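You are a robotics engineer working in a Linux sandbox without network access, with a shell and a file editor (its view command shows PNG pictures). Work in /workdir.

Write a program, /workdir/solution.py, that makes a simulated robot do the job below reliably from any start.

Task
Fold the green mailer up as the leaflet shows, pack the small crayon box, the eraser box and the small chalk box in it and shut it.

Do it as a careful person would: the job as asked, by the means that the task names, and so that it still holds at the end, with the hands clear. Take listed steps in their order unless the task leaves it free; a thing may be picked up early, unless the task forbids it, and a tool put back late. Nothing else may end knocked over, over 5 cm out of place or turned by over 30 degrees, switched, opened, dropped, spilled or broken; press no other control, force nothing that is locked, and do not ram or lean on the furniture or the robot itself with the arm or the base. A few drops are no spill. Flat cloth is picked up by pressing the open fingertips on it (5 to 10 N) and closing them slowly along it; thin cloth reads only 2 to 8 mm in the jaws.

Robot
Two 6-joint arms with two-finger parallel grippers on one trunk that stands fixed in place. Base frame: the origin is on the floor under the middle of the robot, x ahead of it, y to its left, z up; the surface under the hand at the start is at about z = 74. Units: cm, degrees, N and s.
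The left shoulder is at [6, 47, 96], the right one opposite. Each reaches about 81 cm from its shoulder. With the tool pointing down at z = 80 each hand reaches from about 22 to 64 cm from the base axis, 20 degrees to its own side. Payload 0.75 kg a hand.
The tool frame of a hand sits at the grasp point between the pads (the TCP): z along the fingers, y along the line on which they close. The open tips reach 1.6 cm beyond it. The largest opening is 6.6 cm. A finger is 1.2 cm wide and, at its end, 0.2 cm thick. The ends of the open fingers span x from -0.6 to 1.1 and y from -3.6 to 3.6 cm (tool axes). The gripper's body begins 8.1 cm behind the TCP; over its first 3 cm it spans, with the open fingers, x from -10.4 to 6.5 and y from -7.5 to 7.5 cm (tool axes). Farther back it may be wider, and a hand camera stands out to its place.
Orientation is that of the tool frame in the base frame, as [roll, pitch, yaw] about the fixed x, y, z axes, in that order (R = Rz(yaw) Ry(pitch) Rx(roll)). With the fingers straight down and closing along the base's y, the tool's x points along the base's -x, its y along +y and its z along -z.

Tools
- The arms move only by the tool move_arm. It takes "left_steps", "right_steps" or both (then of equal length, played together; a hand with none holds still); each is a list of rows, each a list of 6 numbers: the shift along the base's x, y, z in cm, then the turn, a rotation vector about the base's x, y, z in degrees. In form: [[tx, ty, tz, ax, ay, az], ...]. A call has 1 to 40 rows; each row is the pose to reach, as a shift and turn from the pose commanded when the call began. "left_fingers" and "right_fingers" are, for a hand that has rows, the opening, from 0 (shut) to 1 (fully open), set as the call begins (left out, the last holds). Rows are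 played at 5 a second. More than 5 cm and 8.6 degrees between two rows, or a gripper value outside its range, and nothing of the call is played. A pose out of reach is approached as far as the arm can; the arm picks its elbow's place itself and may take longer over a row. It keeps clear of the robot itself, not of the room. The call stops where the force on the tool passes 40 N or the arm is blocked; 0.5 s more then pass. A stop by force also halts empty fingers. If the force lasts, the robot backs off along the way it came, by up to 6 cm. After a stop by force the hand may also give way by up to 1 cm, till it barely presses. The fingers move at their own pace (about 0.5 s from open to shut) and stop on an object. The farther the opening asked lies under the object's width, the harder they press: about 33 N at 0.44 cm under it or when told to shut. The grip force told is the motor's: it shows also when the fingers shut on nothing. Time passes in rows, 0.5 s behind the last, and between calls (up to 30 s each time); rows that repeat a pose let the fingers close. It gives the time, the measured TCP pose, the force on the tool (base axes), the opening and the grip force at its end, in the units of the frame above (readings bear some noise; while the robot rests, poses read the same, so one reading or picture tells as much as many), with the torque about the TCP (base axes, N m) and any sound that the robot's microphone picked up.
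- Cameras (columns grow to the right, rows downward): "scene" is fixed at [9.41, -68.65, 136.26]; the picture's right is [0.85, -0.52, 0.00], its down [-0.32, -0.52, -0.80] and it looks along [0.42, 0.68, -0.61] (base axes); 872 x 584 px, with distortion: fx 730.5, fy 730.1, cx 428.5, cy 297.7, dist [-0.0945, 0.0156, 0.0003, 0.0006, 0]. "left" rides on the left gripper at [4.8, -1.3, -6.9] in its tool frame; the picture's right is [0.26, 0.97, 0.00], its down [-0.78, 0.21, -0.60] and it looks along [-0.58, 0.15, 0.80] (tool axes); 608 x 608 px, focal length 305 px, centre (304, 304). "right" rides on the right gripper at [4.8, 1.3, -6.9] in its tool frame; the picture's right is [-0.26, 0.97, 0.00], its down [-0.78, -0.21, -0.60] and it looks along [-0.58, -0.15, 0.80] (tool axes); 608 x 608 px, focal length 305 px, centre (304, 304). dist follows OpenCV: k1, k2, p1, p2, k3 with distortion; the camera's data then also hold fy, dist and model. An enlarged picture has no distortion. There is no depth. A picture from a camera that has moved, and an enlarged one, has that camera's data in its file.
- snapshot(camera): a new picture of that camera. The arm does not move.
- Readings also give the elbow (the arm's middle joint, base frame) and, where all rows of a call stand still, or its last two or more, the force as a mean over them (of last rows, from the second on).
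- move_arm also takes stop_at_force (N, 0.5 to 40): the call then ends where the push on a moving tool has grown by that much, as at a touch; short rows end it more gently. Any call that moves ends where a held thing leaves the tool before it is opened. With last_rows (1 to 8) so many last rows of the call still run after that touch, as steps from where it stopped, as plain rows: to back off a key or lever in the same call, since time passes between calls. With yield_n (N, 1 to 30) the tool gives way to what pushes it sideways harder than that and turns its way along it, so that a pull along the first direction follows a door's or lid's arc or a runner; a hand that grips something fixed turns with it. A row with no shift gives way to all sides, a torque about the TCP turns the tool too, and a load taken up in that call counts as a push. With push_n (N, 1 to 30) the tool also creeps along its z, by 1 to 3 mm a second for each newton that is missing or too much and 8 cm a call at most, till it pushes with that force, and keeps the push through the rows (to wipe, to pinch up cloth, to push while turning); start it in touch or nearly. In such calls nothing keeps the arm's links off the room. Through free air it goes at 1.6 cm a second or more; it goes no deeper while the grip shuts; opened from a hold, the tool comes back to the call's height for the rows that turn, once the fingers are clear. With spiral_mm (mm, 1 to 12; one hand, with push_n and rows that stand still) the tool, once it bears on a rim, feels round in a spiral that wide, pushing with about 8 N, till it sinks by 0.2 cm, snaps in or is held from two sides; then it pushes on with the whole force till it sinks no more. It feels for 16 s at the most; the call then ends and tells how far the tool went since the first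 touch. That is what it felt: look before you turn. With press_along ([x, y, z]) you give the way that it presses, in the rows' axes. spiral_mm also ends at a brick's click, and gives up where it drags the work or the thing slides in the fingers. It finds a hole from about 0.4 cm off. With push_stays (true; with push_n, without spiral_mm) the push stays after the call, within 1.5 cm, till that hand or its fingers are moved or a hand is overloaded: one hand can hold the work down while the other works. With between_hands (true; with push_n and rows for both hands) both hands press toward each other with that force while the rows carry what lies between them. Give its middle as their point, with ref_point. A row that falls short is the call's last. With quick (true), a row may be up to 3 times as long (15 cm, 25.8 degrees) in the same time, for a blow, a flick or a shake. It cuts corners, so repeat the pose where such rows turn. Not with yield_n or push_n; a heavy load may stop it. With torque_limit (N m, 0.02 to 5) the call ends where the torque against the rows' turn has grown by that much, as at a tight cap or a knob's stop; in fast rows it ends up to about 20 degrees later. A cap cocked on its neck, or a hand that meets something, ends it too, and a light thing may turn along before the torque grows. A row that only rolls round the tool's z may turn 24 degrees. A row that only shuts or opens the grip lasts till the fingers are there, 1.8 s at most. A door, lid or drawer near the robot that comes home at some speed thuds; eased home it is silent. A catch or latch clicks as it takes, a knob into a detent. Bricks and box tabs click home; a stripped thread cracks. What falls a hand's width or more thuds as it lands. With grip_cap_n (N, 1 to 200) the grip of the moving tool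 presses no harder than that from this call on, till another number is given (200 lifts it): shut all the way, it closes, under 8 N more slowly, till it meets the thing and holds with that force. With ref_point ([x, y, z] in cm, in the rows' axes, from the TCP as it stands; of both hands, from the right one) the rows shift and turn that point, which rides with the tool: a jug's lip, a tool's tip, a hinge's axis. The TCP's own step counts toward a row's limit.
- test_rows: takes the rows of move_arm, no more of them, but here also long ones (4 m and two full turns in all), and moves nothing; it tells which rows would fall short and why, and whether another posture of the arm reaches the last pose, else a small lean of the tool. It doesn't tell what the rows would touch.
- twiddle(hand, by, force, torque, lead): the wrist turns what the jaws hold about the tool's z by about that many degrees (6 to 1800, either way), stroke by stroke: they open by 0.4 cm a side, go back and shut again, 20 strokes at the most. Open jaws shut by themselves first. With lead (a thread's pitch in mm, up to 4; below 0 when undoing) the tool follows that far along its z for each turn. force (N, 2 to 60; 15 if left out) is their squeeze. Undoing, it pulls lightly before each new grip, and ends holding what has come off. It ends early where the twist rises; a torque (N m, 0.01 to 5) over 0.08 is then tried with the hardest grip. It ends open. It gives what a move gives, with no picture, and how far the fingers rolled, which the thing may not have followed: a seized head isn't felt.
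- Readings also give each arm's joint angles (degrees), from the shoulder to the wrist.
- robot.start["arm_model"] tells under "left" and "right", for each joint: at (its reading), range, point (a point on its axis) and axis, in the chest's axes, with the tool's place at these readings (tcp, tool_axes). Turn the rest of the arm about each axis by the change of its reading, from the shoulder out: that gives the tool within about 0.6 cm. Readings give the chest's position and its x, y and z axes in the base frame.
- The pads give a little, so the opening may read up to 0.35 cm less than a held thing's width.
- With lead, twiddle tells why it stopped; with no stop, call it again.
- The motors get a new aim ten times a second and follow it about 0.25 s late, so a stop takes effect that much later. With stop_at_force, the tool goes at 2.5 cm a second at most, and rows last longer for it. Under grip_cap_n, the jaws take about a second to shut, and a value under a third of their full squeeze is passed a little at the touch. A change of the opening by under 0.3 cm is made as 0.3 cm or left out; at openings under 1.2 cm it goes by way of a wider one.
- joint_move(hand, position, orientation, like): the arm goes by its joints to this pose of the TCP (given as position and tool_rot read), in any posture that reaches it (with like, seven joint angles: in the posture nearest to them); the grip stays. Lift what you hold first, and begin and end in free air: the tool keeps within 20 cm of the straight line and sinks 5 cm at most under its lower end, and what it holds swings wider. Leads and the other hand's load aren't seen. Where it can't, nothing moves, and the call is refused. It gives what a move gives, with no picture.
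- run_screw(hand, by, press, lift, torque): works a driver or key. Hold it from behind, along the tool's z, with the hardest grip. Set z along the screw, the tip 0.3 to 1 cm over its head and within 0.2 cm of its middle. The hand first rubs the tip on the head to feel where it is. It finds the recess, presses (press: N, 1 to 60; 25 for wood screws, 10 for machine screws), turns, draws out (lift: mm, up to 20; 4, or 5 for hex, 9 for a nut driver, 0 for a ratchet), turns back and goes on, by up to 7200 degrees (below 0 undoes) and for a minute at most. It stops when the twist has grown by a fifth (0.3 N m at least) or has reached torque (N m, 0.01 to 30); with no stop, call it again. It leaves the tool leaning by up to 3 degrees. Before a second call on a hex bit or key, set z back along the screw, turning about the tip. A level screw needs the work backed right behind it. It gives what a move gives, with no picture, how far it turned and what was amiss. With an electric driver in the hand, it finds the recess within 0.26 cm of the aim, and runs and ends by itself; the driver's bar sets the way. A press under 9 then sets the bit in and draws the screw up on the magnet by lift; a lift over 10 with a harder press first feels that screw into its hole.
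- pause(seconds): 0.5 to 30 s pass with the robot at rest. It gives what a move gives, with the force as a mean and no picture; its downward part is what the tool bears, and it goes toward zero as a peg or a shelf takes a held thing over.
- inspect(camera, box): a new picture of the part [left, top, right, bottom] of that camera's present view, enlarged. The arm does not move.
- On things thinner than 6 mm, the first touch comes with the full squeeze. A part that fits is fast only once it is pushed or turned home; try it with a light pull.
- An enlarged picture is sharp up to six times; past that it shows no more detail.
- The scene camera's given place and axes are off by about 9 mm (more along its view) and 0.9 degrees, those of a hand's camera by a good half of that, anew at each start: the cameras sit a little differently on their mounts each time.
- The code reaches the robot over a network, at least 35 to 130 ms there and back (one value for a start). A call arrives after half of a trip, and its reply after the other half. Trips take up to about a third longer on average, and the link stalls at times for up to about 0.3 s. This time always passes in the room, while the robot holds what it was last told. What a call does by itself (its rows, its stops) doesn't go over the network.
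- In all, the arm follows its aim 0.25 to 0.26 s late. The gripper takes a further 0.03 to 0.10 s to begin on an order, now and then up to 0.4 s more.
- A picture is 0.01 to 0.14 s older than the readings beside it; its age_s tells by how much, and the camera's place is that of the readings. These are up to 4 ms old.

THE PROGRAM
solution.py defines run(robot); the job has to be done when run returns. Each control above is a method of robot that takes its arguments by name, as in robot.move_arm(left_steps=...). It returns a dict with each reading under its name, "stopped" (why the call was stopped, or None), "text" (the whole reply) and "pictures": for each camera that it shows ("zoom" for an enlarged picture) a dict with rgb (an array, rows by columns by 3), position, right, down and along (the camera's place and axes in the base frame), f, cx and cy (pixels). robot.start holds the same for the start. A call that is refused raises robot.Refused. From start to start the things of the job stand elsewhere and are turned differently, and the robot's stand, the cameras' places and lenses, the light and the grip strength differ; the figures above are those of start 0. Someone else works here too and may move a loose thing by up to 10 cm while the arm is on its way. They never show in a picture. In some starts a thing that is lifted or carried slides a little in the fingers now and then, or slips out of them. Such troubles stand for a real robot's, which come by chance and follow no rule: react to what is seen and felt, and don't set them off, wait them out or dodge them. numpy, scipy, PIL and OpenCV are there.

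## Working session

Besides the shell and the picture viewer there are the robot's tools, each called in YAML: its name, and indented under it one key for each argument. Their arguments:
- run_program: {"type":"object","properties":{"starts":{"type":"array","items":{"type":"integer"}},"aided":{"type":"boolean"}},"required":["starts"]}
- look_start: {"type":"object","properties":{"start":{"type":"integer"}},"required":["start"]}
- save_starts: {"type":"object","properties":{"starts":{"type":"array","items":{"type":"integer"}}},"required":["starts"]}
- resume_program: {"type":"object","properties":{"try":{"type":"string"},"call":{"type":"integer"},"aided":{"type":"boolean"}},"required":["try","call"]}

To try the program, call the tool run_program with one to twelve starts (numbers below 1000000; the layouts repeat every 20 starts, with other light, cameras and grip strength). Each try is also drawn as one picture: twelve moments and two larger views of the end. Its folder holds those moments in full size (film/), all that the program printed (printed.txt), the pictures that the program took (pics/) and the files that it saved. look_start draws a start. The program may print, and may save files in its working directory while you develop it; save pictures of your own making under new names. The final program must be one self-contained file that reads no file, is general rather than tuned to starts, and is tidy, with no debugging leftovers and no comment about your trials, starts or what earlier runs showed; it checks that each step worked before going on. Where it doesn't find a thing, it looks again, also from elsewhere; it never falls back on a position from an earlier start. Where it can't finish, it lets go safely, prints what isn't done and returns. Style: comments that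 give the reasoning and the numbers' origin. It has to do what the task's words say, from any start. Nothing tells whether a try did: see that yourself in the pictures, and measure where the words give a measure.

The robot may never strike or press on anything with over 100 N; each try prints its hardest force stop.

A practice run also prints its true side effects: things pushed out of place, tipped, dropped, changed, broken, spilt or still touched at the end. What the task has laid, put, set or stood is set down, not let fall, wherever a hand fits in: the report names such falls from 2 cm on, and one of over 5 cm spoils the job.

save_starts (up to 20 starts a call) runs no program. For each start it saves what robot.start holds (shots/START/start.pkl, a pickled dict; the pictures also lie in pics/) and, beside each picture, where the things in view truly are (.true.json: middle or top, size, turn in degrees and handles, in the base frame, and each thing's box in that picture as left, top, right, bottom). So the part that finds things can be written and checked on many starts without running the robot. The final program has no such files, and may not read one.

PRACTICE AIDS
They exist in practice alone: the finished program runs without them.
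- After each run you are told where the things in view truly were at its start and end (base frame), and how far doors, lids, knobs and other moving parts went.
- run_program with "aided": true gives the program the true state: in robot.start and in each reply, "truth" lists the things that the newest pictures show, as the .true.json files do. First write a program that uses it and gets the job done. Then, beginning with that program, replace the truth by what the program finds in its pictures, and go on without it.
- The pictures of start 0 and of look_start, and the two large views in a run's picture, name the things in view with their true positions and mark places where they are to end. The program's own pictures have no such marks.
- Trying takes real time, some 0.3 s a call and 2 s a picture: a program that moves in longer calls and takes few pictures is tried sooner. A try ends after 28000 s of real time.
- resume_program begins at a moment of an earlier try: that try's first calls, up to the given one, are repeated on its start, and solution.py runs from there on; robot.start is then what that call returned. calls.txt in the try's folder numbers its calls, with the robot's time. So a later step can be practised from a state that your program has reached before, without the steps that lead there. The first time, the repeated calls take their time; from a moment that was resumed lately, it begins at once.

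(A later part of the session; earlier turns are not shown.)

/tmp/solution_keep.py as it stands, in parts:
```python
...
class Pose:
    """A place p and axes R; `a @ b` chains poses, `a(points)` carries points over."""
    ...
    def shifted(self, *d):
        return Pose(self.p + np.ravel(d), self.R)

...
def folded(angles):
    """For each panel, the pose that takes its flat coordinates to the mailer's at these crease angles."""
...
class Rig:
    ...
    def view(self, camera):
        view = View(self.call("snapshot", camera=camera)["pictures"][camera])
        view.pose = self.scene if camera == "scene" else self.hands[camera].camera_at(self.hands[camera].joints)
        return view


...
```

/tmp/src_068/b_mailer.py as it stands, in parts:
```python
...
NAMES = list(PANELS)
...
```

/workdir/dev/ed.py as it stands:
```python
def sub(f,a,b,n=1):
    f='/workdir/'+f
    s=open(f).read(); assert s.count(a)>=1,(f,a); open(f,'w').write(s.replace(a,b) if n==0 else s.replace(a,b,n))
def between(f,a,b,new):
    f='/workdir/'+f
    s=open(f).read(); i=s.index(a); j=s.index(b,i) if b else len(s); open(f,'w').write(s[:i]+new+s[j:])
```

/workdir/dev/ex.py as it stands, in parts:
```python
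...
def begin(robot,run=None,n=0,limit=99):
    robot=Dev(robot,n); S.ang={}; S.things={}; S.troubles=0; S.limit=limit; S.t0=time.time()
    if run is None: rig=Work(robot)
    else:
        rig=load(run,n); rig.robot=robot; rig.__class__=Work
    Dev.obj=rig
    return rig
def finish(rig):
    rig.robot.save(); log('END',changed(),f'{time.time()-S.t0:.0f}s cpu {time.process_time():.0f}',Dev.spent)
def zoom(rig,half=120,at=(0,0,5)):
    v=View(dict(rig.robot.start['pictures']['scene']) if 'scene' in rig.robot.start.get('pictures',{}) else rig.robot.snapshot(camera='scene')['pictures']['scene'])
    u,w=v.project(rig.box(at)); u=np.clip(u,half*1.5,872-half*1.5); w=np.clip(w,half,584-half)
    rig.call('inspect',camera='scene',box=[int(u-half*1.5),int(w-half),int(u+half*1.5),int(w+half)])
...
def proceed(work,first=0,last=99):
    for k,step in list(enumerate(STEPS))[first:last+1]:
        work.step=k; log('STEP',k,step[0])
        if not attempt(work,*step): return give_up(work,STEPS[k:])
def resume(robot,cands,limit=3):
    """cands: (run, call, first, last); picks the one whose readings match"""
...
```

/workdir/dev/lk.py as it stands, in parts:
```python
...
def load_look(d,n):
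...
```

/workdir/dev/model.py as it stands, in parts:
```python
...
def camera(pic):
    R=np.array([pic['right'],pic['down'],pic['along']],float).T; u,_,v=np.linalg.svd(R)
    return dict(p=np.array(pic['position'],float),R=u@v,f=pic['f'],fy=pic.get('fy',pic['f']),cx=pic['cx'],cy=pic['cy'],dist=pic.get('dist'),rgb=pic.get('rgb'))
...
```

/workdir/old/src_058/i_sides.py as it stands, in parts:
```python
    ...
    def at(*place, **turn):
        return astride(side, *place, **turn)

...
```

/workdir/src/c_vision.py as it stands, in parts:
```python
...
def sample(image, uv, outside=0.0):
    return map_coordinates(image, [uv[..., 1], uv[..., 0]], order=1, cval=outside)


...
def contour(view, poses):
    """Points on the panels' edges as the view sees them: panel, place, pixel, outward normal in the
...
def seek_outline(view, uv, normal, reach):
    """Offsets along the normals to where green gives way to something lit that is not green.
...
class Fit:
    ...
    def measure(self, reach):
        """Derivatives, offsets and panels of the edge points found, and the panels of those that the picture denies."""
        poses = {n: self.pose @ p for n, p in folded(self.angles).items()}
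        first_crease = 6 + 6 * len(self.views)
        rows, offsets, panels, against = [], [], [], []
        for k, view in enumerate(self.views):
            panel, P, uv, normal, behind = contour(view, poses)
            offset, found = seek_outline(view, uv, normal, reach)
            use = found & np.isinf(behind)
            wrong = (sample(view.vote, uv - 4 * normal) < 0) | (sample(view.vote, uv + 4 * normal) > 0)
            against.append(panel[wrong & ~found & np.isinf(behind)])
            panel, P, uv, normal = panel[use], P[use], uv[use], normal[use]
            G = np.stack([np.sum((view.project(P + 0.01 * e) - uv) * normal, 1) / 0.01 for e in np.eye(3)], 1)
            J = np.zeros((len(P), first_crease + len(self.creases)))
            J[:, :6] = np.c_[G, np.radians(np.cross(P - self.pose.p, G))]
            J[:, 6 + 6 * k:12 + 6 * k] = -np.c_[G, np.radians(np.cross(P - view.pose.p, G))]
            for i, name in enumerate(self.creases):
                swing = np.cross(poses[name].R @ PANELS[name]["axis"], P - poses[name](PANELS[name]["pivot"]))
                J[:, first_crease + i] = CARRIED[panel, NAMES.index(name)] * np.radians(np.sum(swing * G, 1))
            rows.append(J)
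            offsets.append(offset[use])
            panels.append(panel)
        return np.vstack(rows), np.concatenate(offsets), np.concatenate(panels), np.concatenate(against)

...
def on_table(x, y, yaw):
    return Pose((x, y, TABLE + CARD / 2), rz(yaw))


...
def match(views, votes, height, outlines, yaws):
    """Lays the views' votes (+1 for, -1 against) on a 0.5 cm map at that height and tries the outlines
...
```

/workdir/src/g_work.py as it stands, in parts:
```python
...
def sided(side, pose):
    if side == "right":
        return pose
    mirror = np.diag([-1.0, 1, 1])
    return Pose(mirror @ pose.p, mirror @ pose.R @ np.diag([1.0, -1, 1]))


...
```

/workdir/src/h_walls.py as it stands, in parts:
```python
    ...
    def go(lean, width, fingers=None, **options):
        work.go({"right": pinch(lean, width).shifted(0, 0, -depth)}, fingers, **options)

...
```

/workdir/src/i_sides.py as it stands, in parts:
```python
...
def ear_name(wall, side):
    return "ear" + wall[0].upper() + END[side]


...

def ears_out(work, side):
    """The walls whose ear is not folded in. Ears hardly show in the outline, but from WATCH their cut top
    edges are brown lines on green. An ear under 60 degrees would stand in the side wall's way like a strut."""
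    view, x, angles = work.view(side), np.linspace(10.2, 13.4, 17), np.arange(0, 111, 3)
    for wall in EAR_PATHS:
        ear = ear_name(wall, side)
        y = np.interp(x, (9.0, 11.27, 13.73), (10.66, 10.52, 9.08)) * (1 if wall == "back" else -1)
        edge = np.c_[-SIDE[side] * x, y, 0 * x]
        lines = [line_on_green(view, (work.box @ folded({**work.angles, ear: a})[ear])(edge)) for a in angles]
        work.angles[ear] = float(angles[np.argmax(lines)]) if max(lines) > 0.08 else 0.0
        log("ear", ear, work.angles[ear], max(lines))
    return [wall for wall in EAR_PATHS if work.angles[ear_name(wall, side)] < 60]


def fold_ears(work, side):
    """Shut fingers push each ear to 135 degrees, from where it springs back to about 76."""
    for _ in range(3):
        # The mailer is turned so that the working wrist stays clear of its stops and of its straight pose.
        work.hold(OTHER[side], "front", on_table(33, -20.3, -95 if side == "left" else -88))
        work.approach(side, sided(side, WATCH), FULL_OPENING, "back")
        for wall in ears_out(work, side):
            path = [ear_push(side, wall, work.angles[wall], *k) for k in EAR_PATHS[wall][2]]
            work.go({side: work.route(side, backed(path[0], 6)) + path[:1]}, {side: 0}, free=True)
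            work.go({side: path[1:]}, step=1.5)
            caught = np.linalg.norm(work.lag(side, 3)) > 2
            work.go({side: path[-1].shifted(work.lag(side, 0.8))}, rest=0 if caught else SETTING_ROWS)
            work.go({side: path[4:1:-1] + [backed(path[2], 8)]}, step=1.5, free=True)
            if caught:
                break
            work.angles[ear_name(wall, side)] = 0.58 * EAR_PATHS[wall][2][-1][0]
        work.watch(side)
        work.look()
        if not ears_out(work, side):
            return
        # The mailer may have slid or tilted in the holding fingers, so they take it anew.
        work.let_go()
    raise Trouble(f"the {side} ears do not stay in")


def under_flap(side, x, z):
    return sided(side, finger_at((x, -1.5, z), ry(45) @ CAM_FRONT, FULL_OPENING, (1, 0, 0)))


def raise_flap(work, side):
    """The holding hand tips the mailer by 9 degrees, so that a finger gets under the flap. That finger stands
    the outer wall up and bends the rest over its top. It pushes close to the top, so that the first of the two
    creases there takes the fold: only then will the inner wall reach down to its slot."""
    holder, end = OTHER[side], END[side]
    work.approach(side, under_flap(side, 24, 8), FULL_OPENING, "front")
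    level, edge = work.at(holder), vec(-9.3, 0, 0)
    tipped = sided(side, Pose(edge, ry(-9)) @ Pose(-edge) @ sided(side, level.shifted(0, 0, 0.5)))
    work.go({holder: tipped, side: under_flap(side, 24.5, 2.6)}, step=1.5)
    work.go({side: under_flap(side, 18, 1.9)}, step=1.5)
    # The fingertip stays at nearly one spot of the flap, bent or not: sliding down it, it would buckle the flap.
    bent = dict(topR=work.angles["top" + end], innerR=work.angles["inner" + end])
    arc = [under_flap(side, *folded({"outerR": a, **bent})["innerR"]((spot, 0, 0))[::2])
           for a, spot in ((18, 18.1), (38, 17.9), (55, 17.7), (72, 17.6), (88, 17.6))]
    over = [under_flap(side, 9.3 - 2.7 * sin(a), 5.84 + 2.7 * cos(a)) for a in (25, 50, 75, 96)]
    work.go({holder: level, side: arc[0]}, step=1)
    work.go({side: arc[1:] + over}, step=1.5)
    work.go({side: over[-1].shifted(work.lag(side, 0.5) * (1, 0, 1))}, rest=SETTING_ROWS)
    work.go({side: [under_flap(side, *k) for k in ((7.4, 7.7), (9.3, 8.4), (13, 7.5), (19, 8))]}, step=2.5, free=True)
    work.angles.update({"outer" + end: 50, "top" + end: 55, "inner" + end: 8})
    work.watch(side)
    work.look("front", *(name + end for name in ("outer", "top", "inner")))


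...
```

```bash
cd /workdir; cat > /tmp/e.py <<'E'
from ed import *
sub('src/i_sides.py','max(lines) > 0.08','max(lines) > 0.05')
E
dev/py /tmp/e.py
cat > /tmp/t.py <<'E'
from lk import *
from multiprocessing import Pool
def parts(views,pose,angles):
    poses={n:pose@p for n,p in folded(angles).items()}; out=[]
    for v in views:
        panel,P,uv,normal,behind=contour(v,poses); off,found=seek_outline(v,uv,normal,3)
        free=np.isinf(behind); inn=(sample(v.vote,uv-4*normal)<0)&~found&free; outs=(sample(v.vote,uv+4*normal)>0)&~found&free
        N=np.array([poses[n].R[:,2] for n in NAMES])[panel]; ray=P-v.pose.p; face=np.abs((N*ray).sum(1))/np.linalg.norm(ray,axis=1)
        out.append((v.camera[0],int((found&free&(np.abs(off)<1.5)).sum()),int((inn|outs).sum()),int(((inn&(face>0.15))|outs).sum())))
    return out
def job(a):
    d,n=a; L,views=load_look(d,n); pose,angles=L['fit']
    f=Fit(views,pose,angles,(0.6,0.6,0.01,0.01,0.01,2),(0.1,0.2),dict.fromkeys(angles,2),reaches=(4,3))
    good=parts(views,f.pose,f.angles)
    L,views=load_look(d,n); rng=np.random.default_rng(n); t=rng.uniform(0,360)
    wrong=on_table(pose.p[0]+7*cos(t),pose.p[1]+7*sin(t),pose.yaw+rng.uniform(-25,25))
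    g=Fit(views,wrong,angles,(0.6,0.6,0.01,0.01,0.01,2),(0.1,0.2),dict.fromkeys(angles,2))
    return os.path.basename(d),n,good,parts(views,g.pose,g.angles),round(pose.gap(g.pose)[0],1)
if __name__=='__main__':
    import re
    rows=[]
    for f in sorted(glob.glob('/workdir/runs/*/log.txt')):
        d=os.path.dirname(f)
        if int(os.path.basename(d)[:3])<74 or not os.path.exists(d+'/looks'): continue
        for l in open(f):
            m=re.match(r'\[(\d+)\] LOOK (\w+):(\d+) (\d) (\d+) ([\d.]+)',l)
            if m and int(m[4])>1 and not (d.endswith('209') and int(m[1])>345): rows.append((float(m[6]),d,int(m[1])))
    rows.sort(); pick=[r[1:] for r in rows[:16]+rows[16::40]]
    with Pool(2) as P: R=P.map(job,pick)
    ag=lambda p,k: sum(x[1] for x in p)/(sum(x[1]+x[k] for x in p)+1)
    for r in R[:16]: print(r[0],r[1],r[2],f'{ag(r[2],2):.2f} {ag(r[2],3):.2f}')
    W=[r for r in R if r[4]>2]; print(len(W),'wrong fits'); print(np.sort([ag(r[3],2) for r in W])); print(np.sort([ag(r[3],3) for r in W])); print(sorted(sum(x[1] for x in r[3]) for r in W))
E
time dev/py /tmp/t.py
```

```text
104_start211 292 [('s', 29, 231, 52), ('r', 168, 56, 54)] 0.41 0.65
104_start211 328 [('s', 126, 219, 55), ('r', 140, 117, 117)] 0.44 0.61
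104_start211 346 [('s', 146, 209, 55), ('r', 149, 116, 111)] 0.48 0.64
104_start211 310 [('s', 95, 232, 54), ('r', 165, 64, 64)] 0.47 0.69
104_start211 364 [('s', 147, 228, 71), ('r', 171, 75, 75)] 0.51 0.68
102_start85 558 [('s', 27, 140, 114), ('l', 132, 123, 119)] 0.38 0.40
074_start28 306 [('s', 80, 176, 21), ('l', 250, 17, 14)] 0.63 0.90
074_start36 406 [('s', 80, 208, 22), ('l', 238, 18, 18)] 0.58 0.89
104_start209 298 [('s', 180, 199, 54), ('r', 180, 24, 20)] 0.62 0.83
086_start58 401 [('s', 159, 6, 6), ('l', 39, 25, 25), ('r', 215, 215, 30)] 0.63 0.87
090_start94 329 [('s', 126, 195, 23), ('l', 230, 14, 13)] 0.63 0.91
104_start209 257 [('s', 213, 129, 14), ('l', 151, 114, 112)] 0.60 0.74
090_start94 413 [('s', 104, 160, 16), ('l', 10, 14, 14), ('r', 381, 89, 62)] 0.65 0.84
104_start211 321 [('s', 98, 163, 118), ('l', 219, 52, 22), ('r', 154, 55, 54)] 0.63 0.71
104_start218 393 [('s', 218, 9, 9), ('l', 53, 19, 19), ('r', 125, 227, 13)] 0.61 0.90
074_start28 269 [('s', 223, 137, 90), ('r', 171, 84, 79)] 0.64 0.70
61 wrong fits
[0.   0.   0.03 0.03 0.04 0.04 0.05 0.05 0.05 0.06 0.06 0.06 0.06 0.06 0.07 0.07 0.08 0.08 0.08 0.08 0.08 0.08 0.08 0.09 0.09 0.09 0.09 0.09 0.09 0.09 0.09 0.1  0.11 0.11 0.11 0.12 0.13 0.14 0.14 0.14 0.14 0.15 0.15
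 0.16 0.16 0.17 0.17 0.17 0.19 0.19 0.24 0.24 0.27 0.3  0.31 0.32 0.38 0.39 0.41 0.43 0.6 ]
[0.   0.01 0.04 0.05 0.05 0.05 0.06 0.06 0.06 0.06 0.06 0.07 0.07 0.07 0.08 0.08 0.08 0.08 0.08 0.08 0.08 0.09 0.09 0.09 0.09 0.09 0.09 0.1  0.1  0.11 0.11 0.11 0.11 0.12 0.12 0.13 0.14 0.14 0.14 0.16 0.16 0.16 0.18
 0.18 0.18 0.19 0.19 0.2  0.2  0.24 0.26 0.27 0.29 0.32 0.34 0.36 0.42 0.42 0.44 0.44 0.64]
[0, 2, 13, 20, 24, 27, 32, 33, 34, 35, 36, 36, 37, 39, 44, 45, 46, 46, 48, 49, 50, 51, 52, 52, 60, 63, 67, 68, 70, 71, 79, 80, 84, 84, 86, 88, 89, 91, 97, 102, 112, 114, 121, 124, 128, 129, 131, 136, 155, 164, 171, 172, 182, 186, 195, 224, 235, 245, 269, 318, 334]
real	0m19.980s
user	0m38.223s
sys	0m0.779s
```

```bash
cd /workdir; grep -n "against\b\|agreement" src/*.py | grep -v '"""\|# '; sed -n 1,149p src/h_walls.py
```

```text
src/c_vision.py:142:            J, r, self.panel, self.against = self.measure(reach)
src/c_vision.py:155:        self.agreement = self.support / (self.support + len(self.against) + 1)
src/c_vision.py:161:        rows, offsets, panels, against = [], [], [], []
src/c_vision.py:167:            against.append(panel[wrong & ~found & np.isinf(behind)])
src/c_vision.py:179:        return np.vstack(rows), np.concatenate(offsets), np.concatenate(panels), np.concatenate(against)
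src/f_survey.py:35:    if fit.support < 60 or fit.agreement < 0.6:
src/f_survey.py:78:    log("blank", blank.p, blank.yaw, "again", again.agreement, again.pose.gap(blank))
src/f_survey.py:79:    check(again.agreement > 0.7 and near(again.pose, blank, 0.3, 1), "the mailer was moved meanwhile")
src/g_work.py:90:        fit = max(fits, key=lambda f: f.support - len(f.against))
src/g_work.py:92:        check(fit.support > 80 and fit.agreement > 0.5, "the mailer does not look as it should")
from g_work import *

# ----------------------------------------------------------------------------------------------
# The front and the back wall
# ----------------------------------------------------------------------------------------------

# The blank is worked on here, clear of the tray and the leaflet, and turned so that the gripper's
# rail, which reaches 16 cm in front of the middle, keeps off the robot's platform.
FLAT = on_table(32.8, -20.5, -65)
TURNED = on_table(32.8, -20.5, -71)

OUTLINE = np.pad(np.vstack([p["outline"] for p in PANELS.values()]), ((0, 0), (0, 1)))

# Where a fingertip can press on the blank: outer and inner side walls, wings, bottom, lid and tuck.
SPOTS = [(s * x, y) for x, y in ((12.3, 0), (18.5, 0), (10.5, 16), (6, 0)) for s in (-1, 1)] + [(0, -2), (0, 16), (0, 23.5)]


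def place_for(yaw):
    """Where the blank, so turned, lies between the platform (x 17) and the tray (y 2)."""
    outline = on_table(0, 0, yaw)(OUTLINE)
    return on_table(max(FLAT.p[0], 18 - outline[:, 0].min()), 1.1 - outline[:, 1].max(), yaw)


def drag_ways(work, side, goal):
    """For each spot that the hand reaches all the way to `goal`, its tip poses (base frame), leaning outward."""
    ways = {}
    for spot in SPOTS:
        for lean in (45, 35, 25):
            R = rz(-90) @ sided(side, Pose(R=ry(lean) @ CAM_RIGHT)).R
            path = [Pose(work.box.toward(goal, t)((*spot, CARD / 2)), R) for t in np.linspace(0, 1, 4)]
            if all(map(work.hands[side].reaches, path)):
                ways[spot] = path
    return ways


def plan_drag(work):
    """The next stop on the way to FLAT, and the hands' paths. Two hands turn the blank best from spots about
    25 cm apart on both sides of its middle. Where the left can't join in, the right only shifts it."""
    def off_middle(*spots):
        return np.linalg.norm(np.mean(spots, 0) - (0, 3))

    turn = wrap(FLAT.yaw - work.box.yaw)
    for most in (40, 20):
        goal = FLAT if abs(turn) <= most else place_for(work.box.yaw + turn / np.ceil(abs(turn) / most))
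        left, right = (drag_ways(work, side, goal) for side in ("left", "right"))
        pairs = [(a, b) for a in left for b in right if all(p.p[1] - q.p[1] > 14 for p, q in zip(left[a], right[b]))]
        if pairs:
            a, b = min(pairs, key=lambda k: abs(np.linalg.norm(np.subtract(*k)) - 25) + off_middle(*k))
            return goal, {"left": left[a], "right": right[b]}
    goal = place_for(work.box.yaw)
    right = drag_ways(work, "right", goal)
    check(right, "the flat mailer is out of reach")
    return goal, {"right": right[min(right, key=off_middle)]}


def drag(work):
    """The pads grip the card better than the card does the table, so shut fingertips that press with 9 N steer it."""
    hands, (_, first) = work.hands, plan_drag(work)
    work.move({s: hands[s].swing(hands[s].aim, first[s][0].shifted(0, 0, 8) if s in first else park(s)) for s in SIDE},
              dict.fromkeys(SIDE, 0), free=True)
    moved = work.look()
    goal, paths = plan_drag(work)
    if moved > 4 or paths.keys() != first.keys():
        return
    work.move({s: p[0].shifted(0, 0, 0.8) for s, p in paths.items()}, free=True)
    paths = {s: [p.shifted(0, 0, -hands[s].depth(9)) for p in path] for s, path in paths.items()}
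    work.move({s: p[0] for s, p in paths.items()}, step=1)
    work.move({s: p[1:] for s, p in paths.items()}, step=1.5)
    # The soft arms stay behind. That is made up for, but for the part with which they only pull at each other.
    lag = {s: np.clip(hands[s].aim.p - hands[s].tip.p, -1.5, 1.5) * (1, 1, 0) for s in SIDE}
    line = unit(hands["left"].tip.p - hands["right"].tip.p) * (len(paths) - 1)
    strain = line * (line @ (lag["left"] - lag["right"])) / 2
    work.move({s: hands[s].aim.shifted(lag[s] - SIDE[s] * strain) for s in paths}, step=1)
    work.box = goal
    work.move({s: [hands[s].tip.shifted(0, 0, z) for z in (0, 1, 8)] for s in paths}, step=1.5, free=True)
    work.look()


def lies_ready(box):
    """The rail's corner, at (4.2, -16), has to pass the platform by more than the 1 cm that the robot itself keeps."""
    return near(box, FLAT, 2, 8) and box((4.2, -16, 0))[0] > 18.7


def lay_ready(work):
    for _ in range(9):
        if lies_ready(work.box):
            return
        drag(work)
    raise Trouble("the flat mailer did not follow the fingers")


def pinch_up(work, name, pinch, opening, guess, leans):
    """Raises a panel that lies flat or nearly so. One fingertip presses down just inside of its crease,
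    the other shuts lightly on its free edge, and the hand leans about the first fingertip."""
    hand, angle = work.hands["right"], work.angles[name]

    def go(lean, width, fingers=None, **options):
        work.go({"right": pinch(lean, width).shifted(0, 0, -depth)}, fingers, **options)

    work.go({"right": pinch(leans[0], opening).shifted(0, 0, 0.7)}, {"right": opening}, free=True)
    depth = hand.depth(14) + 0.15
    go(leans[0], opening, step=1)
    depth += np.clip(hand.depth(16) + work.lag("right", 2)[2], -0.4, 0.4)
    go(leans[0], guess, {"right": 0}, rest=5, grip_cap_n=10)
    # While the panel is still low, jaws that shut by a quarter have lost its edge. Later they shut as it tips over.
    least, lean = 0.75 * guess * (angle < 22), leans[0]
    for further in leans[1:]:
        if hand.opening >= least:
            lean = further
            go(lean, hand.opening, step=2)
    held = hand.opening >= least
    stands = held and hand.opening < 2
    if held:
        work.call("pause", seconds=5)
    lean = 5 if stands else lean / 2
    go(lean, hand.opening)
    # The press is eased first, or the opening fingers would shove the blank.
    eased = pinch(lean, hand.opening).shifted(0, 0, 0.2)
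    work.go({"right": eased}, step=1)
    work.go({"right": eased}, {"right": hand.opening + (2.2 if stands else 0.8)}, rest=2, grip_cap_n=200)
    work.go({"right": eased.shifted(0, 0, 1.5)}, step=1)
    work.go({"right": pinch(5, opening).shifted(0, 0, 8)}, {"right": opening}, step=2, free=True)
    work.angles[name] = 70 if stands else angle + (20 if held else 5)
    work.look(name, or_else=[{name: angle}])


def front_pinch(lean, opening):
    return finger_at((7, -4.85, CARD / 2), rx(2.5 - lean) @ CAM_RIGHT, opening, (0, 1, 0))


def front_fork(angle, radius=3.6):
    """Astride the front wall. The hand never leans toward the robot, or its rail would meet the platform."""
    return Pose(folded({"front": angle})["front"]((7, -5.15 - radius, 0)), rx(90 - max(angle, 90)) @ CAM_RIGHT)


def raise_front(work):
    for _ in range(8):
        angle = work.angles["front"]
        if angle > 50:
            break
        lay_ready(work)
        if work.tip("left").p[0] > -19 or work.tip("left").p[2] > 16:
            work.watch("left")
        if not near(work.at("right"), front_pinch(5, 6.6).shifted(0, 0, 8), 4, 20):
            work.approach("right", front_pinch(5, 6.6).shifted(0, 0, 8), 6.6, "front")
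        pinch_up(work, "front", front_pinch, 6.6, 6.1 - angle / 20, (0, 14, 27, 40) if angle < 9 else (5, 20, 35, 50))
    check(work.angles["front"] > 40, "the front wall does not come up")
    for _ in range(3):
        if work.angles["front"] > 80:
```

```bash
cd /workdir; cat > /tmp/e.py <<'E'
from ed import *
sub('src/c_vision.py','''        self.agreement = self.support / (self.support + len(self.against) + 1)
''','''        # A panel that is seen edge-on (within 9 degrees) shows no green even where it truly is.
        self.agreement = self.support / (self.support + np.sum(self.against > 0.15) + 1)
''')
sub('src/c_vision.py','''        """Derivatives, offsets and panels of the edge points found, and the panels of those that the picture denies."""
''','''        """Derivatives, offsets and panels of the edge points found; and for those that the picture denies,
        the sine of the angle under which their panel is seen."""
''')
sub('src/c_vision.py','''            against.append(panel[wrong & ~found & np.isinf(behind)])
''','''            rays, faces = P - view.pose.p, np.array([poses[n].R[:, 2] for n in NAMES])[panel]
            against.append((np.abs(np.sum(rays * faces, 1)) / np.linalg.norm(rays, axis=1))[wrong & ~found & np.isinf(behind)])
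''')
E
dev/py /tmp/e.py; cat > solution.py <<'E'
import sys; sys.path.insert(0,'/workdir/dev')
from ex import *
def run(robot):
    resume(robot,[('104_start210',243,5,6),('104_start209',246,3,6),('104_start211',289,5,6),('104_start209',346,6,6)],limit=2)
E
ls runs/104_start210/st/243.pkl runs/104_start209/st/{246,346}.pkl runs/104_start211/st/289.pkl
```

```text
runs/104_start209/st/246.pkl
runs/104_start209/st/346.pkl
runs/104_start210/st/243.pkl
runs/104_start211/st/289.pkl
```

resume_program:
  try: "104_start210"
  call: 243
  aided: true

```text
start 210: the program ran to its end; ended at 1605 s after 546 calls; force stops 0; side effects: kit mailer front is still touched; picture: runs/105_start210/film.png
truly, at the start (base frame, cm): green mailer middle [29.8, -20.5, 74.1], turned -75.0 degrees; small crayon box middle [41.5, 9.4, 75.2], turned -133.0 degrees; green mailer inside top [30.2, -20.4, 74.3], turned -75.0 degrees; eraser box middle [35.6, 15.6, 75.2], turned -133.0 degrees; small chalk box middle [30.1, 21.4, 75.2], turned -133.0 degrees; green mailer back wall middle [37.7, -18.5, 74.1], turned to -0.0 degrees (shut 90.0, open 0.0); green mailer right back ear middle [40.3, -29.4, 74.1], turned to 0.0 degrees (shut 90.0, open 0.0); green mailer right outer wall middle [32.9, -32.4, 74.1], turned to -0.0 degrees (shut 90.0, open 0.0); green mailer lid middle [45.3, -16.5, 74.1], turned to -0.0 degrees (shut 90.0, open 0.0); green mailer front wall middle [22.1, -22.5, 74.1], turned to 0.0 degrees (shut 90.0, open 0.0); green mailer right wall top middle [33.7, -35.5, 74.1], turned to -0.0 degrees (shut 90.0, open 0.0); green mailer right lid wing middle [47.9, -26.5, 74.1], turned to 0.0 degrees (shut 90.0, open 0.0); green mailer left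 back ear middle [34.7, -7.7, 74.1], turned to 0.0 degrees (shut 90.0, open 0.0); green mailer right front ear middle [25.0, -33.4, 74.1], turned to -0.0 degrees (shut 90.0, open 0.0); green mailer left outer wall middle [26.8, -8.7, 74.1], turned to -0.0 degrees (shut 90.0, open 0.0); green mailer right inner wall middle [34.5, -38.6, 74.1], turned to -0.0 degrees (shut 90.0, open 0.0)
truly, at the end (base frame, cm): green mailer middle [32.3, -20.2, 74.2], turned -89.0 degrees; small crayon box middle [41.5, 9.4, 75.2], turned -133.0 degrees; green mailer inside top [32.7, -20.2, 74.3], turned -89.0 degrees; eraser box middle [35.6, 15.6, 75.2], turned -133.0 degrees; small chalk box middle [30.1, 21.4, 75.2], turned -133.0 degrees; green mailer front wall middle [26.8, -20.3, 77.0], turned to 84.1 degrees (shut 90.0, open 0.0); green mailer left front ear middle [29.0, -10.9, 77.1], turned to 81.7 degrees (shut 90.0, open 0.0); green mailer left outer wall middle [32.1, -7.9, 74.2], turned to 0.5 degrees (shut 90.0, open 0.0); green mailer left back ear middle [35.8, -10.6, 77.3], turned to 75.6 degrees (shut 90.0, open 0.0); green mailer right inner wall middle [32.5, -37.1, 77.9], turned to 0.1 degrees (shut 90.0, open 0.0); green mailer back wall middle [38.1, -20.1, 77.0], turned to 77.5 degrees (shut 90.0, open 0.0); green mailer left wall top middle [32.1, -4.7, 74.2], turned to 0.4 degrees (shut 90.0, open 0.0); green mailer right lid wing middle [39.9, -30.4, 84.7], turned to 0.2 degrees (shut 90.0, open 0.0); green mailer right front ear middle [29.2, -29.4, 77.1], turned to 85.5 degrees (shut 90.0, open 0.0); green mailer right wall top middle [32.5, -35.5, 75.2], turned to 52.3 degrees (shut 90.0, open 0.0); green mailer lid middle [39.7, -20.1, 84.7],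 turned to 0.6 degrees (shut 90.0, open 0.0)
truly, parts that move: green mailer back wall turns from 90 (shut) to 0 (open) degrees: -0 at the start, -0 to 139 on the way, 77.5 at the end; green mailer right back ear turns from 90 (shut) to 0 (open) degrees: 0 at the start, -21.1 to 141.5 on the way, 80.8 at the end; green mailer right outer wall turns from 90 (shut) to 0 (open) degrees: -0 at the start, -0 to 18.3 on the way, 7 at the end; green mailer lid turns from 90 (shut) to 0 (open) degrees: -0 at the start, -0.1 to 6.8 on the way, 0.6 at the end; green mailer front wall turns from 90 (shut) to 0 (open) degrees: 0 at the start, 0 to 141.6 on the way, 84.1 at the end; green mailer right wall top turns from 90 (shut) to 0 (open) degrees: -0 at the start, -0 to 92.8 on the way, 52.3 at the end; green mailer right lid wing turns from 90 (shut) to 0 (open) degrees: 0 at the start, 0 to 0.3 on the way, 0.2 at the end; green mailer left back ear turns from 90 (shut) to 0 (open) degrees: 0 at the start, -1.2 to 133.6 on the way, 75.6 at the end
Trouble at 'roll the right side wall': the right side wall does not click home
Trouble at 'roll the right side wall': the right side wall does not click home
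Trouble at 'roll the right side wall': the right side wall does not click home
```

```bash
cd /workdir; dev/lg 210 105 210 | head -95
```

```text
105_start210
[243] RESUME ('104_start210', 243, 5, 6) 0.06
[243] STEP 5 roll the right side wall
[244] raise_flap:72 back=86 lid=5 earFL=88 earBL=76 outerL=3 topR=48 mailer(32.4,-20.5,74.6,-92,3)
[246] LOOK raise_flap:72 2 387 0.91 moved [0.2 -0.1] 0 off [0.08 -0.61] -0.7 {}
[247] raise_flap:75 l e[0.2 -0.1 0.4] F[5 4 -1] w0.19 | r e[0 0.1 -0.1] F[-1 -2 3] w6.57 back=89 lid=2 outerL=11 mailer(32.3,-20.2,75.9,-93,11)
[248] raise_flap:76 r e[0.2 0.1 0] F[3 1 0] w6.57 earBR=63 outerR=3 topR=92 innerR=5
[249] raise_flap:82 l e[0.2 0.2 0.8] F[-6 -3 5] w0.19 | r e[0 0 -0.1] F[2 3 -4] w6.6 topR=64 innerR=2 mailer(32.6,-20.1,74.3,-92,1)
[250] raise_flap:83 r e[0 0.2 0] F[1 1 2] w6.57 front=84 outerL=1
[251] raise_flap:84 r e[0 0.1 -0.1] F[0 1 1] w6.57 
[252] raise_flap:85 topR=49
[255] LOOK raise_flap:88 2 462 0.90 moved [-0.4 0.2] 0 off [0.14 -0.55] -0.7 {'innerR': (1, 0)}
[256] open_and_leave:108 l e[0.2 0.2 0.4] F[2 2 -3] w3.5 back=80
[257] open_and_leave:109 mailer(32.2,-19.9,74.1,-89,0)
[262] LOOK hold:129 3 591 0.93 moved [-0.3 -0.3] 3 off [0.27 -0.57] -0.9 {'front': (87, 83), 'back': (80, 79)}
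[264] shut_on_card:113 l e[0.1 0.1 0.1] F[-5 -1 2] w0.19 front=86
[265] hold:139 l e[0.4 0.3 0.8] F[5 2 6] w0.19 back=77
[268] LOOK fold_ears:43 2 485 0.93 moved [0.3 0.2] 1 off [0.14 -0.57] -0.1 {'back': (78, 77), 'topR': (63, 48)}
[269] ear earBR 60.00 0.30
[269] ear earFR 3.00 0.19
[270] fold_ears:46 front=84
[271] fold_ears:47 r e[0 0.1 -0.1] F[0 5 -3] w0.0 earFR=149
[272] fold_ears:49 r e[0.1 0 -0.1] F[0 3 -2] w0.0 
[273] fold_ears:50 earFR=86
[276] LOOK fold_ears:55 2 501 0.95 moved [0 -0.1] 0 off [0.13 -0.54] -0.3 {}
[277] ear earBR 57.00 0.30
[277] ear earFR 84.00 0.30
[278] let_go:120 l e[0.1 0.1 0.1] F[9 4 -3] w0.19 front=88 mailer(32.4,-20.3,74.2,-88,0)
[279] open_and_leave:108 l e[0.2 0 0.3] F[-7 -3 1] w3.5 front=84
[285] LOOK hold:129 3 578 0.97 moved [0 0.1] 0 off [0.27 -0.54] -0.9 {'front': (87, 84), 'topR': (65, 48), 'innerR': (7, 0)}
[287] shut_on_card:113 l e[0 0 0] F[9 3 -2] w0.19 front=87
[288] hold:139 l e[0.2 0.1 0.7] F[8 2 1] w0.19 
[291] LOOK fold_ears:43 2 507 0.92 moved [-0.1 0] 1 off [0.19 -0.19] -0.3 {'back': (75, 75), 'topR': (66, 48), 'innerR': (7, 0)}
[292] ear earBR 60.00 0.30
[292] ear earFR 81.00 0.30
[295] LOOK fold_ears:55 2 516 0.92 moved [0 -0.1] 0 off [0.19 -0.3] -0.5 {'topR': (67, 48), 'innerR': (8, 0)}
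[296] ear earBR 57.00 0.30
[296] ear earFR 84.00 0.30
[297] let_go:120 l e[0 -0.1 0.1] F[10 3 -3] w0.19 back=74
[298] open_and_leave:108 l e[-0.1 -0.2 -0.1] F[2 1 -3] w3.5 front=84
[304] LOOK hold:129 3 583 0.97 moved [-0.1 -0.1] 1 off [0.25 -0.45] -0.9 {'front': (87, 84), 'topR': (69, 48), 'innerR': (8, 0)}
[306] shut_on_card:113 l e[0.1 -0.1 0.1] F[-7 -2 2] w0.19 front=87
[307] hold:139 l e[0.2 0.2 0.7] F[6 2 4] w0.19 
[310] LOOK fold_ears:43 2 501 0.93 moved [0.1 0] 1 off [0.2 -0.46] -0.3 {'back': (74, 74), 'topR': (70, 48), 'innerR': (8, 0)}
[311] ear earBR 57.00 0.30
[311] ear earFR 84.00 0.30
[312] fold_ears:46 front=84
[313] fold_ears:47 r e[0.1 0.2 0] F[1 2 -2] w0.0 back=69 earBR=142 outerR=0 topR=82 innerR=6 mailer(31.7,-20.4,74.1,-87,0)
[314] fold_ears:49 r e[0.1 0.1 0] F[1 2 -2] w0.0 
[315] fold_ears:50 earBR=82 topR=48 innerR=1
[318] LOOK fold_ears:55 2 509 0.91 moved [0 -0.4] 0 off [0.28 -0.3] -0.7 {'topR': (70, 48)}
[319] ear earBR 75.00 0.30
[319] ear earFR 84.00 0.30
[320] let_go:120 l e[0 0.1 0.1] F[9 3 -2] w0.19 front=88
[321] open_and_leave:108 l e[0 0 0.1] F[4 1 -3] w3.5 front=84
[327] LOOK hold:129 3 651 0.91 moved [-0.1 0.1] 0 off [0.27 -0.4] -0.7 {'topR': (70, 48)}
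[329] shut_on_card:113 l e[0.1 0 -0.1] F[3 3 0] w0.19 
[330] hold:139 l e[0.1 0.3 0.7] F[5 4 0] w0.19 back=90
[331] hold:146 l e[0.5 -0.5 0.7] F[-5 -6 5] w0.19 back=85 lid=6 mailer(31.5,-20.3,74.2,-92,1)
[334] LOOK raise_flap:72 2 342 0.81 moved [0.3 -0.2] 1 off [0.31 -0.55] -0.3 {'topR': (70, 48)}
[335] raise_flap:75 l e[0.2 0 0.4] F[4 2 -1] w0.19 | r e[0 0.1 0] F[-1 -2 2] w6.57 outerL=8 mailer(32.1,-19.9,75.7,-92,9)
[336] raise_flap:76 r e[0.1 0.2 0] F[2 1 2] w6.57 outerR=6 topR=87 innerR=5
[337] raise_flap:82 l e[0 0.4 0.7] F[-5 -4 4] w0.19 | r e[0 0 -0.2] F[2 3 -3] w6.6 outerR=12 topR=72 mailer(32.6,-19.8,74.1,-92,0)
[338] raise_flap:83 r e[-0.1 0 0] F[1 -1 0] w6.57 outerL=1 outerR=-0
[339] raise_flap:84 r e[0 0 -0.1] F[-1 0 2] w6.57 back=88
[340] raise_flap:85 topR=50 innerR=-0
[343] LOOK raise_flap:88 2 474 0.96 moved [-0.3 1] 0 off [0.12 -0.61] -0.6 {'innerR': (2, 0)}
[344] open_and_leave:108 l e[0.1 0.1 0.2] F[3 2 -2] w3.5 back=80 lid=1
[345] open_and_leave:109 mailer(32.3,-19.7,74.1,-89,0)
[350] LOOK hold:129 3 610 0.94 moved [-0.4 -0.3] 3 off [0.25 -0.47] -0.9 {'front': (87, 84), 'back': (79, 79), 'earFL': (81, 88)}
[352] shut_on_card:113 l e[0 0.1 0.1] F[2 2 1] w0.19 front=87
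[353] hold:139 l e[0.2 0.2 0.8] F[6 2 1] w0.19 
[354] fold_ears:43 front=84
[356] LOOK fold_ears:43 2 482 0.96 moved [0.1 0.1] 1 off [0.18 -0.38] -0.2 {'back': (78, 78), 'earFL': (81, 88)}
[357] ear earBR 75.00 0.30
[357] ear earFR 84.00 0.30
[360] LOOK fold_ears:55 2 496 0.96 moved [0 0] 0 off [0.14 -0.37] -0.3 {}
[361] ear earBR 75.00 0.30
[361] ear earFR 84.00 0.30
[362] let_go:120 l e[0.1 0 0.1] F[9 4 -3] w0.19 front=88 back=76
[363] open_and_leave:108 l e[0 0 0] F[6 3 -2] w3.5 front=84
[369] LOOK hold:129 3 670 0.93 moved [0 0.1] 1 off [0.36 -0.45] -0.8 {'earFL': (81, 88), 'topR': (65, 50)}
[371] shut_on_card:113 l e[0.1 0.1 0.1] F[0 0 3] w0.19 
[372] hold:139 l e[0.1 0.4 0.8] F[4 4 1] w0.19 back=89
[373] hold:146 l e[0.3 0 0.8] F[-5 -4 5] w0.19 back=85 lid=6 mailer(32.0,-20.2,74.2,-92,0)
[376] LOOK raise_flap:72 2 350 0.89 moved [0.3 -0.3] 0 off [0.22 -0.72] -0.6 {'earFL': (81, 88), 'topR': (65, 50)}
[377] raise_flap:75 l e[0.1 0 0.4] F[5 4 -2] w0.19 | r e[0.1 0.2 0] F[-2 -1 1] w6.57 outerL=8 mailer(32.2,-19.8,75.5,-92,8)
[378] raise_flap:76 r e[0.2 0.2 0] F[2 1 2] w6.57 back=88 outerR=5 topR=85 innerR=4 mailer(32.5,-19.4,75.5,-93,8)
[379] raise_flap:82 l e[0 0.5 0.8] F[-7 -3 6] w0.19 | r e[-0.1 0.1 -0.2] F[2 2 -3] w6.6 outerR=10 topR=71 mailer(32.7,-19.9,74.2,-92,0)
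[380] raise_flap:83 r e[-0.2 0 -0.1] F[0 0 2] w6.57 outerL=1 outerR=0
[381] raise_flap:84 r e[0 0 0] F[-1 3 -2] w6.57 
[382] raise_flap:85 topR=50 innerR=0
[385] LOOK raise_flap:88 2 466 0.96 moved [-0.1 0.7] 0 off [0.18 -0.73] -0.4 {'earFL': (80, 88), 'innerR': (1, 0)}
[386] open_and_leave:108 l e[0.1 0.1 0.2] F[2 1 -2] w3.5 back=80 lid=1
[387] open_and_leave:109 mailer(32.5,-19.7,74.1,-90,0)
```

```bash
cd /workdir; cat > /tmp/e.py <<'E'
from ed import *
sub('src/i_sides.py','''    level, edge = work.at(holder), vec(-9.3, 0, 0)
    tipped = sided(side, Pose(edge, ry(-9)) @ Pose(-edge) @ sided(side, level.shifted(0, 0, 0.5)))
    work.go({holder: tipped, side: under_flap(side, 24.5, 2.6)}, step=1.5)
    work.go({side: under_flap(side, 18, 1.9)}, step=1.5)
    # The fingertip stays at nearly one spot of the flap, bent or not: sliding down it, it would buckle the flap.
    bent = dict(topR=work.angles["top" + end], innerR=work.angles["inner" + end])
''','''    # A flap that is bent already (it keeps 50 degrees at most) needs less tipping, or it would meet the upper finger.
    bent = dict(topR=min(work.angles["top" + end], 50), innerR=work.angles["inner" + end])
    level, edge, flat = work.at(holder), vec(-9.3, 0, 0), np.clip((40 - bent["topR"]) / 25, 0, 1)
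    tipped = sided(side, Pose(edge, ry(-9 * flat)) @ Pose(-edge) @ sided(side, level.shifted(0, 0, 0.5 * flat)))
    work.go({holder: tipped, side: under_flap(side, 23.5 + flat, 1 + 1.6 * flat)}, step=1.5)
    work.go({side: under_flap(side, 18, 1 + 0.9 * flat)}, step=1.5)
    # The fingertip stays at nearly one spot of the flap, bent or not: sliding down it, it would buckle the flap.
''')
sub('src/i_sides.py','''def ears_out(work, side):
    """The walls whose ear is not folded in. Ears hardly show in the outline, but from WATCH their cut top
    edges are brown lines on green. An ear under 60 degrees would stand in the side wall's way like a strut."""''','''def ears_under(work, side, least):
    """The walls whose ear is folded by less than that. Ears hardly show in the outline,
    but from WATCH their cut top edges are brown lines on green."""''')
sub('src/i_sides.py','work.angles[ear_name(wall, side)] < 60]','work.angles[ear_name(wall, side)] < least]')
sub('src/i_sides.py','for wall in ears_out(work, side):','for wall in ears_under(work, side, 68):')
sub('src/i_sides.py','if not ears_out(work, side):','if not ears_under(work, side, 59):')
sub('src/i_sides.py','''    """Shut fingers push each ear to 135 degrees, from where it springs back to about 76."""''','''    """Shut fingers push each ear to 135 degrees, from where it springs back to about 76.
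    Under 60 degrees it would stand in the side wall's way like a strut."""''')
E
dev/py /tmp/e.py; cat > solution.py <<'E'
import sys; sys.path.insert(0,'/workdir/dev')
from ex import *
import i_sides
def run(robot):
    work=begin(robot,'104_start210',243,limit=0)
    def stop(*a): raise SystemExit
    try:
        fold_ears(work,"right")
        i_sides.fold_ears=stop
        proceed(work,5,5)
    except SystemExit: pass
    finally: zoom(work,80); finish(work)
E
```

```text
(no output)
```

resume_program:
  try: "104_start210"
  call: 243
  aided: true

```text
start 210: the program ran to its end; ended at 626 s after 52 calls; force stops 0; side effects: kit mailer lid is still touched; picture: runs/106_start210/film.png
truly, at the start (base frame, cm): green mailer middle [29.8, -20.5, 74.1], turned -75.0 degrees; small crayon box middle [41.5, 9.4, 75.2], turned -133.0 degrees; green mailer inside top [30.2, -20.4, 74.3], turned -75.0 degrees; eraser box middle [35.6, 15.6, 75.2], turned -133.0 degrees; small chalk box middle [30.1, 21.4, 75.2], turned -133.0 degrees; green mailer back wall middle [37.7, -18.5, 74.1], turned to -0.0 degrees (shut 90.0, open 0.0); green mailer right back ear middle [40.3, -29.4, 74.1], turned to 0.0 degrees (shut 90.0, open 0.0); green mailer right outer wall middle [32.9, -32.4, 74.1], turned to -0.0 degrees (shut 90.0, open 0.0); green mailer lid middle [45.3, -16.5, 74.1], turned to -0.0 degrees (shut 90.0, open 0.0); green mailer front wall middle [22.1, -22.5, 74.1], turned to 0.0 degrees (shut 90.0, open 0.0); green mailer right wall top middle [33.7, -35.5, 74.1], turned to -0.0 degrees (shut 90.0, open 0.0); green mailer right lid wing middle [47.9, -26.5, 74.1], turned to 0.0 degrees (shut 90.0, open 0.0); green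 mailer left back ear middle [34.7, -7.7, 74.1], turned to 0.0 degrees (shut 90.0, open 0.0); green mailer right front ear middle [25.0, -33.4, 74.1], turned to -0.0 degrees (shut 90.0, open 0.0); green mailer left outer wall middle [26.8, -8.7, 74.1], turned to -0.0 degrees (shut 90.0, open 0.0); green mailer right inner wall middle [34.5, -38.6, 74.1], turned to -0.0 degrees (shut 90.0, open 0.0)
truly, at the end (base frame, cm): green mailer middle [31.9, -20.1, 74.2], turned -92.0 degrees; small crayon box middle [41.5, 9.4, 75.2], turned -133.0 degrees; green mailer inside top [32.3, -20.1, 74.3], turned -92.0 degrees; eraser box middle [35.6, 15.6, 75.2], turned -133.0 degrees; small chalk box middle [30.1, 21.4, 75.2], turned -133.0 degrees; green mailer left lid wing middle [37.9, -10.0, 85.0], turned to 0.3 degrees (shut 90.0, open 0.0); green mailer left back ear middle [35.5, -10.7, 77.1], turned to 76.1 degrees (shut 90.0, open 0.0); green mailer lid middle [37.5, -20.3, 85.0], turned to 4.6 degrees (shut 90.0, open 0.0); green mailer back wall middle [37.3, -20.3, 77.1], turned to 85.9 degrees (shut 90.0, open 0.0); green mailer left front ear middle [29.1, -10.9, 77.1], turned to 88.4 degrees (shut 90.0, open 0.0); green mailer left outer wall middle [32.4, -7.9, 74.2], turned to 0.6 degrees (shut 90.0, open 0.0); green mailer tuck flap middle [37.4, -20.3, 92.5], turned to 0.0 degrees (shut 90.0, open 0.0); green mailer right inner wall middle [31.2, -37.6, 76.7], turned to 0.0 degrees (shut 90.0, open 0.0); green mailer left wall top middle [32.6, -4.6, 74.2], turned to 0.2 degrees (shut 90.0, open 0.0); green mailer right lid wing middle [37.0, -30.6, 85.0], turned to 0.3 degrees (shut 90.0, open 0.0); green mailer left inner wall middle [32.7, -1.5, 74.2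], turned to -0.1 degrees (shut 90.0, open 0.0)
truly, parts that move: green mailer back wall turns from 90 (shut) to 0 (open) degrees: -0 at the start, -0 to 89.2 on the way, 85.9 at the end; green mailer right back ear turns from 90 (shut) to 0 (open) degrees: 0 at the start, 0 to 139 on the way, 80 at the end; green mailer right outer wall turns from 90 (shut) to 0 (open) degrees: -0 at the start, -1 to 9.2 on the way, -0.8 at the end; green mailer lid turns from 90 (shut) to 0 (open) degrees: -0 at the start, -0 to 5.5 on the way, 4.6 at the end; green mailer front wall turns from 90 (shut) to 0 (open) degrees: 0 at the start, 0 to 88.4 on the way, 83.7 at the end; green mailer right wall top turns from 90 (shut) to 0 (open) degrees: -0 at the start, -0 to 83.4 on the way, 48.1 at the end; green mailer right lid wing turns from 90 (shut) to 0 (open) degrees: 0 at the start, 0 to 0.3 on the way, 0.3 at the end; green mailer left back ear turns from 90 (shut) to 0 (open) degrees: 0 at the start, 0 to 76.2 on the way, 76.1 at the end
```

```bash
cd /workdir; dev/lg 210 106 210 | head -80
```

```text
106_start210
[244] open_and_leave:108 l e[0 0.1 -0.1] F[1 0 -2] w3.5 back=79 earFL=88 earBL=76 mailer(32.3,-20.5,74.1,-92,0)
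[245] open_and_leave:109 topR=47 mailer(32.1,-20.2,74.1,-90,0)
[246] watch:103 earBR=63
[247] hold:129 front=84
[250] LOOK hold:129 3 551 0.92 moved [-0.3 -0.2] 2 off [0.25 -0.45] -0.6 {'front': (86, 84), 'back': (79, 79)}
[252] shut_on_card:113 l e[0.1 0 0.1] F[-6 -2 1] w0.19 front=86
[253] hold:139 l e[0.4 0.2 0.8] F[3 1 10] w0.19 
[256] LOOK fold_ears:44 2 521 0.92 moved [0.1 0.2] 1 off [0.28 -0.28] -1.0 {'back': (77, 77)}
[257] ear earBR 57.00 0.30
[257] ear earFR 0.00 0.20
[259] fold_ears:48 r e[0.1 0.2 0] F[1 3 -3] w0.0 back=71 earBR=139 topR=83 innerR=6 mailer(32.1,-20.6,74.1,-90,0)
[260] fold_ears:50 r e[0.1 0.2 0] F[1 2 -2] w0.0 
[261] fold_ears:51 earBR=80 topR=48 innerR=1
[263] fold_ears:48 r e[0 0.2 0.1] F[0 4 -2] w0.0 earFR=149 mailer(32.4,-20.4,74.1,-88,0)
[264] fold_ears:50 r e[0 0.1 0.1] F[-1 4 -2] w0.0 front=84 earFR=151
[265] fold_ears:51 earFR=88
[268] LOOK fold_ears:56 2 521 0.96 moved [0 0.1] 1 off [0.35 -0.25] -0.4 {}
[269] ear earBR 75.00 0.30
[269] ear earFR 87.00 0.30
[269] STEP 5 roll the right side wall
[270] let_go:120 l e[0.1 0 0.1] F[10 4 -2] w0.19 front=88
[271] open_and_leave:108 l e[0 -0.1 0] F[-1 0 -1] w3.5 front=84
[277] LOOK hold:129 3 686 0.97 moved [-0.1 0.1] 0 off [0.31 -0.37] -1.1 {}
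[279] shut_on_card:113 l e[0 -0.1 0.1] F[5 5 0] w0.19 
[280] hold:139 l e[0 0.4 0.8] F[4 4 0] w0.19 back=89
[281] hold:146 l e[0.3 -0.3 0.8] F[-5 -5 4] w0.19 back=86 lid=4 mailer(31.9,-20.1,74.2,-92,0)
[284] LOOK raise_flap:73 2 351 0.85 moved [0.1 -0.1] 1 off [0.27 -0.6] -0.5 {}
[285] raise_flap:78 l e[0.3 -0.2 0.8] F[-3 -4 4] w0.19 | r e[0 0.2 -0.1] F[-1 -2 2] w6.57 
[286] raise_flap:79 r e[-0.2 0.1 -0.1] F[0 1 -2] w6.57 
[287] raise_flap:84 l e[0.3 -0.2 0.8] F[-3 -3 4] w0.19 | r e[0 0 -0.2] F[1 3 -4] w6.6 outerR=9 topR=62
[288] raise_flap:85 r e[-0.2 0.1 -0.1] F[1 -1 1] w6.57 outerR=-1
[289] raise_flap:86 r e[0 -0.1 -0.1] F[-1 2 -3] w6.57 
[290] raise_flap:87 topR=48
[293] LOOK raise_flap:90 2 457 0.95 moved [-0.3 0.1] -1 off [0.35 -0.3] -1.0 {'innerR': (-1, 0)}
[295] END 179s cpu 4 {'move_arm': array([34 , 154.47]), 'snapshot': array([17 , 19.47]), 'inspect': array([1 , 1.33])}
```

```bash
cd /workdir; cat > /tmp/e.py <<'E'
from ed import *
sub('src/i_sides.py','''    work.go({side: under_flap(side, 18, 1 + 0.9 * flat)}, step=1.5)
    # The fingertip stays at nearly one spot of the flap, bent or not: sliding down it, it would buckle the flap.
    arc = [under_flap(side, *folded({"outerR": a, **bent})["innerR"]((spot, 0, 0))[::2])
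           for a, spot in ((18, 18.1), (38, 17.9), (55, 17.7), (72, 17.6), (88, 17.6))]
''','''    work.go({side: under_flap(side, 16.5 + 1.5 * flat, 1 + 0.9 * flat)}, step=1.5)
    # The fingertip stays at nearly one spot of the flap: sliding down it, it would buckle the flap.
    # On a bent one that spot is next to the crease, which is soft by now and would yield before the wall rises.
    arc = [under_flap(side, *folded({"outerR": a, **bent})["innerR"]((16 + beyond * flat, 0, 0))[::2])
           for a, beyond in ((18, 2.1), (38, 1.9), (55, 1.7), (72, 1.6), (88, 1.6))]
''')
E
dev/py /tmp/e.py
```

```text
(no output)
```

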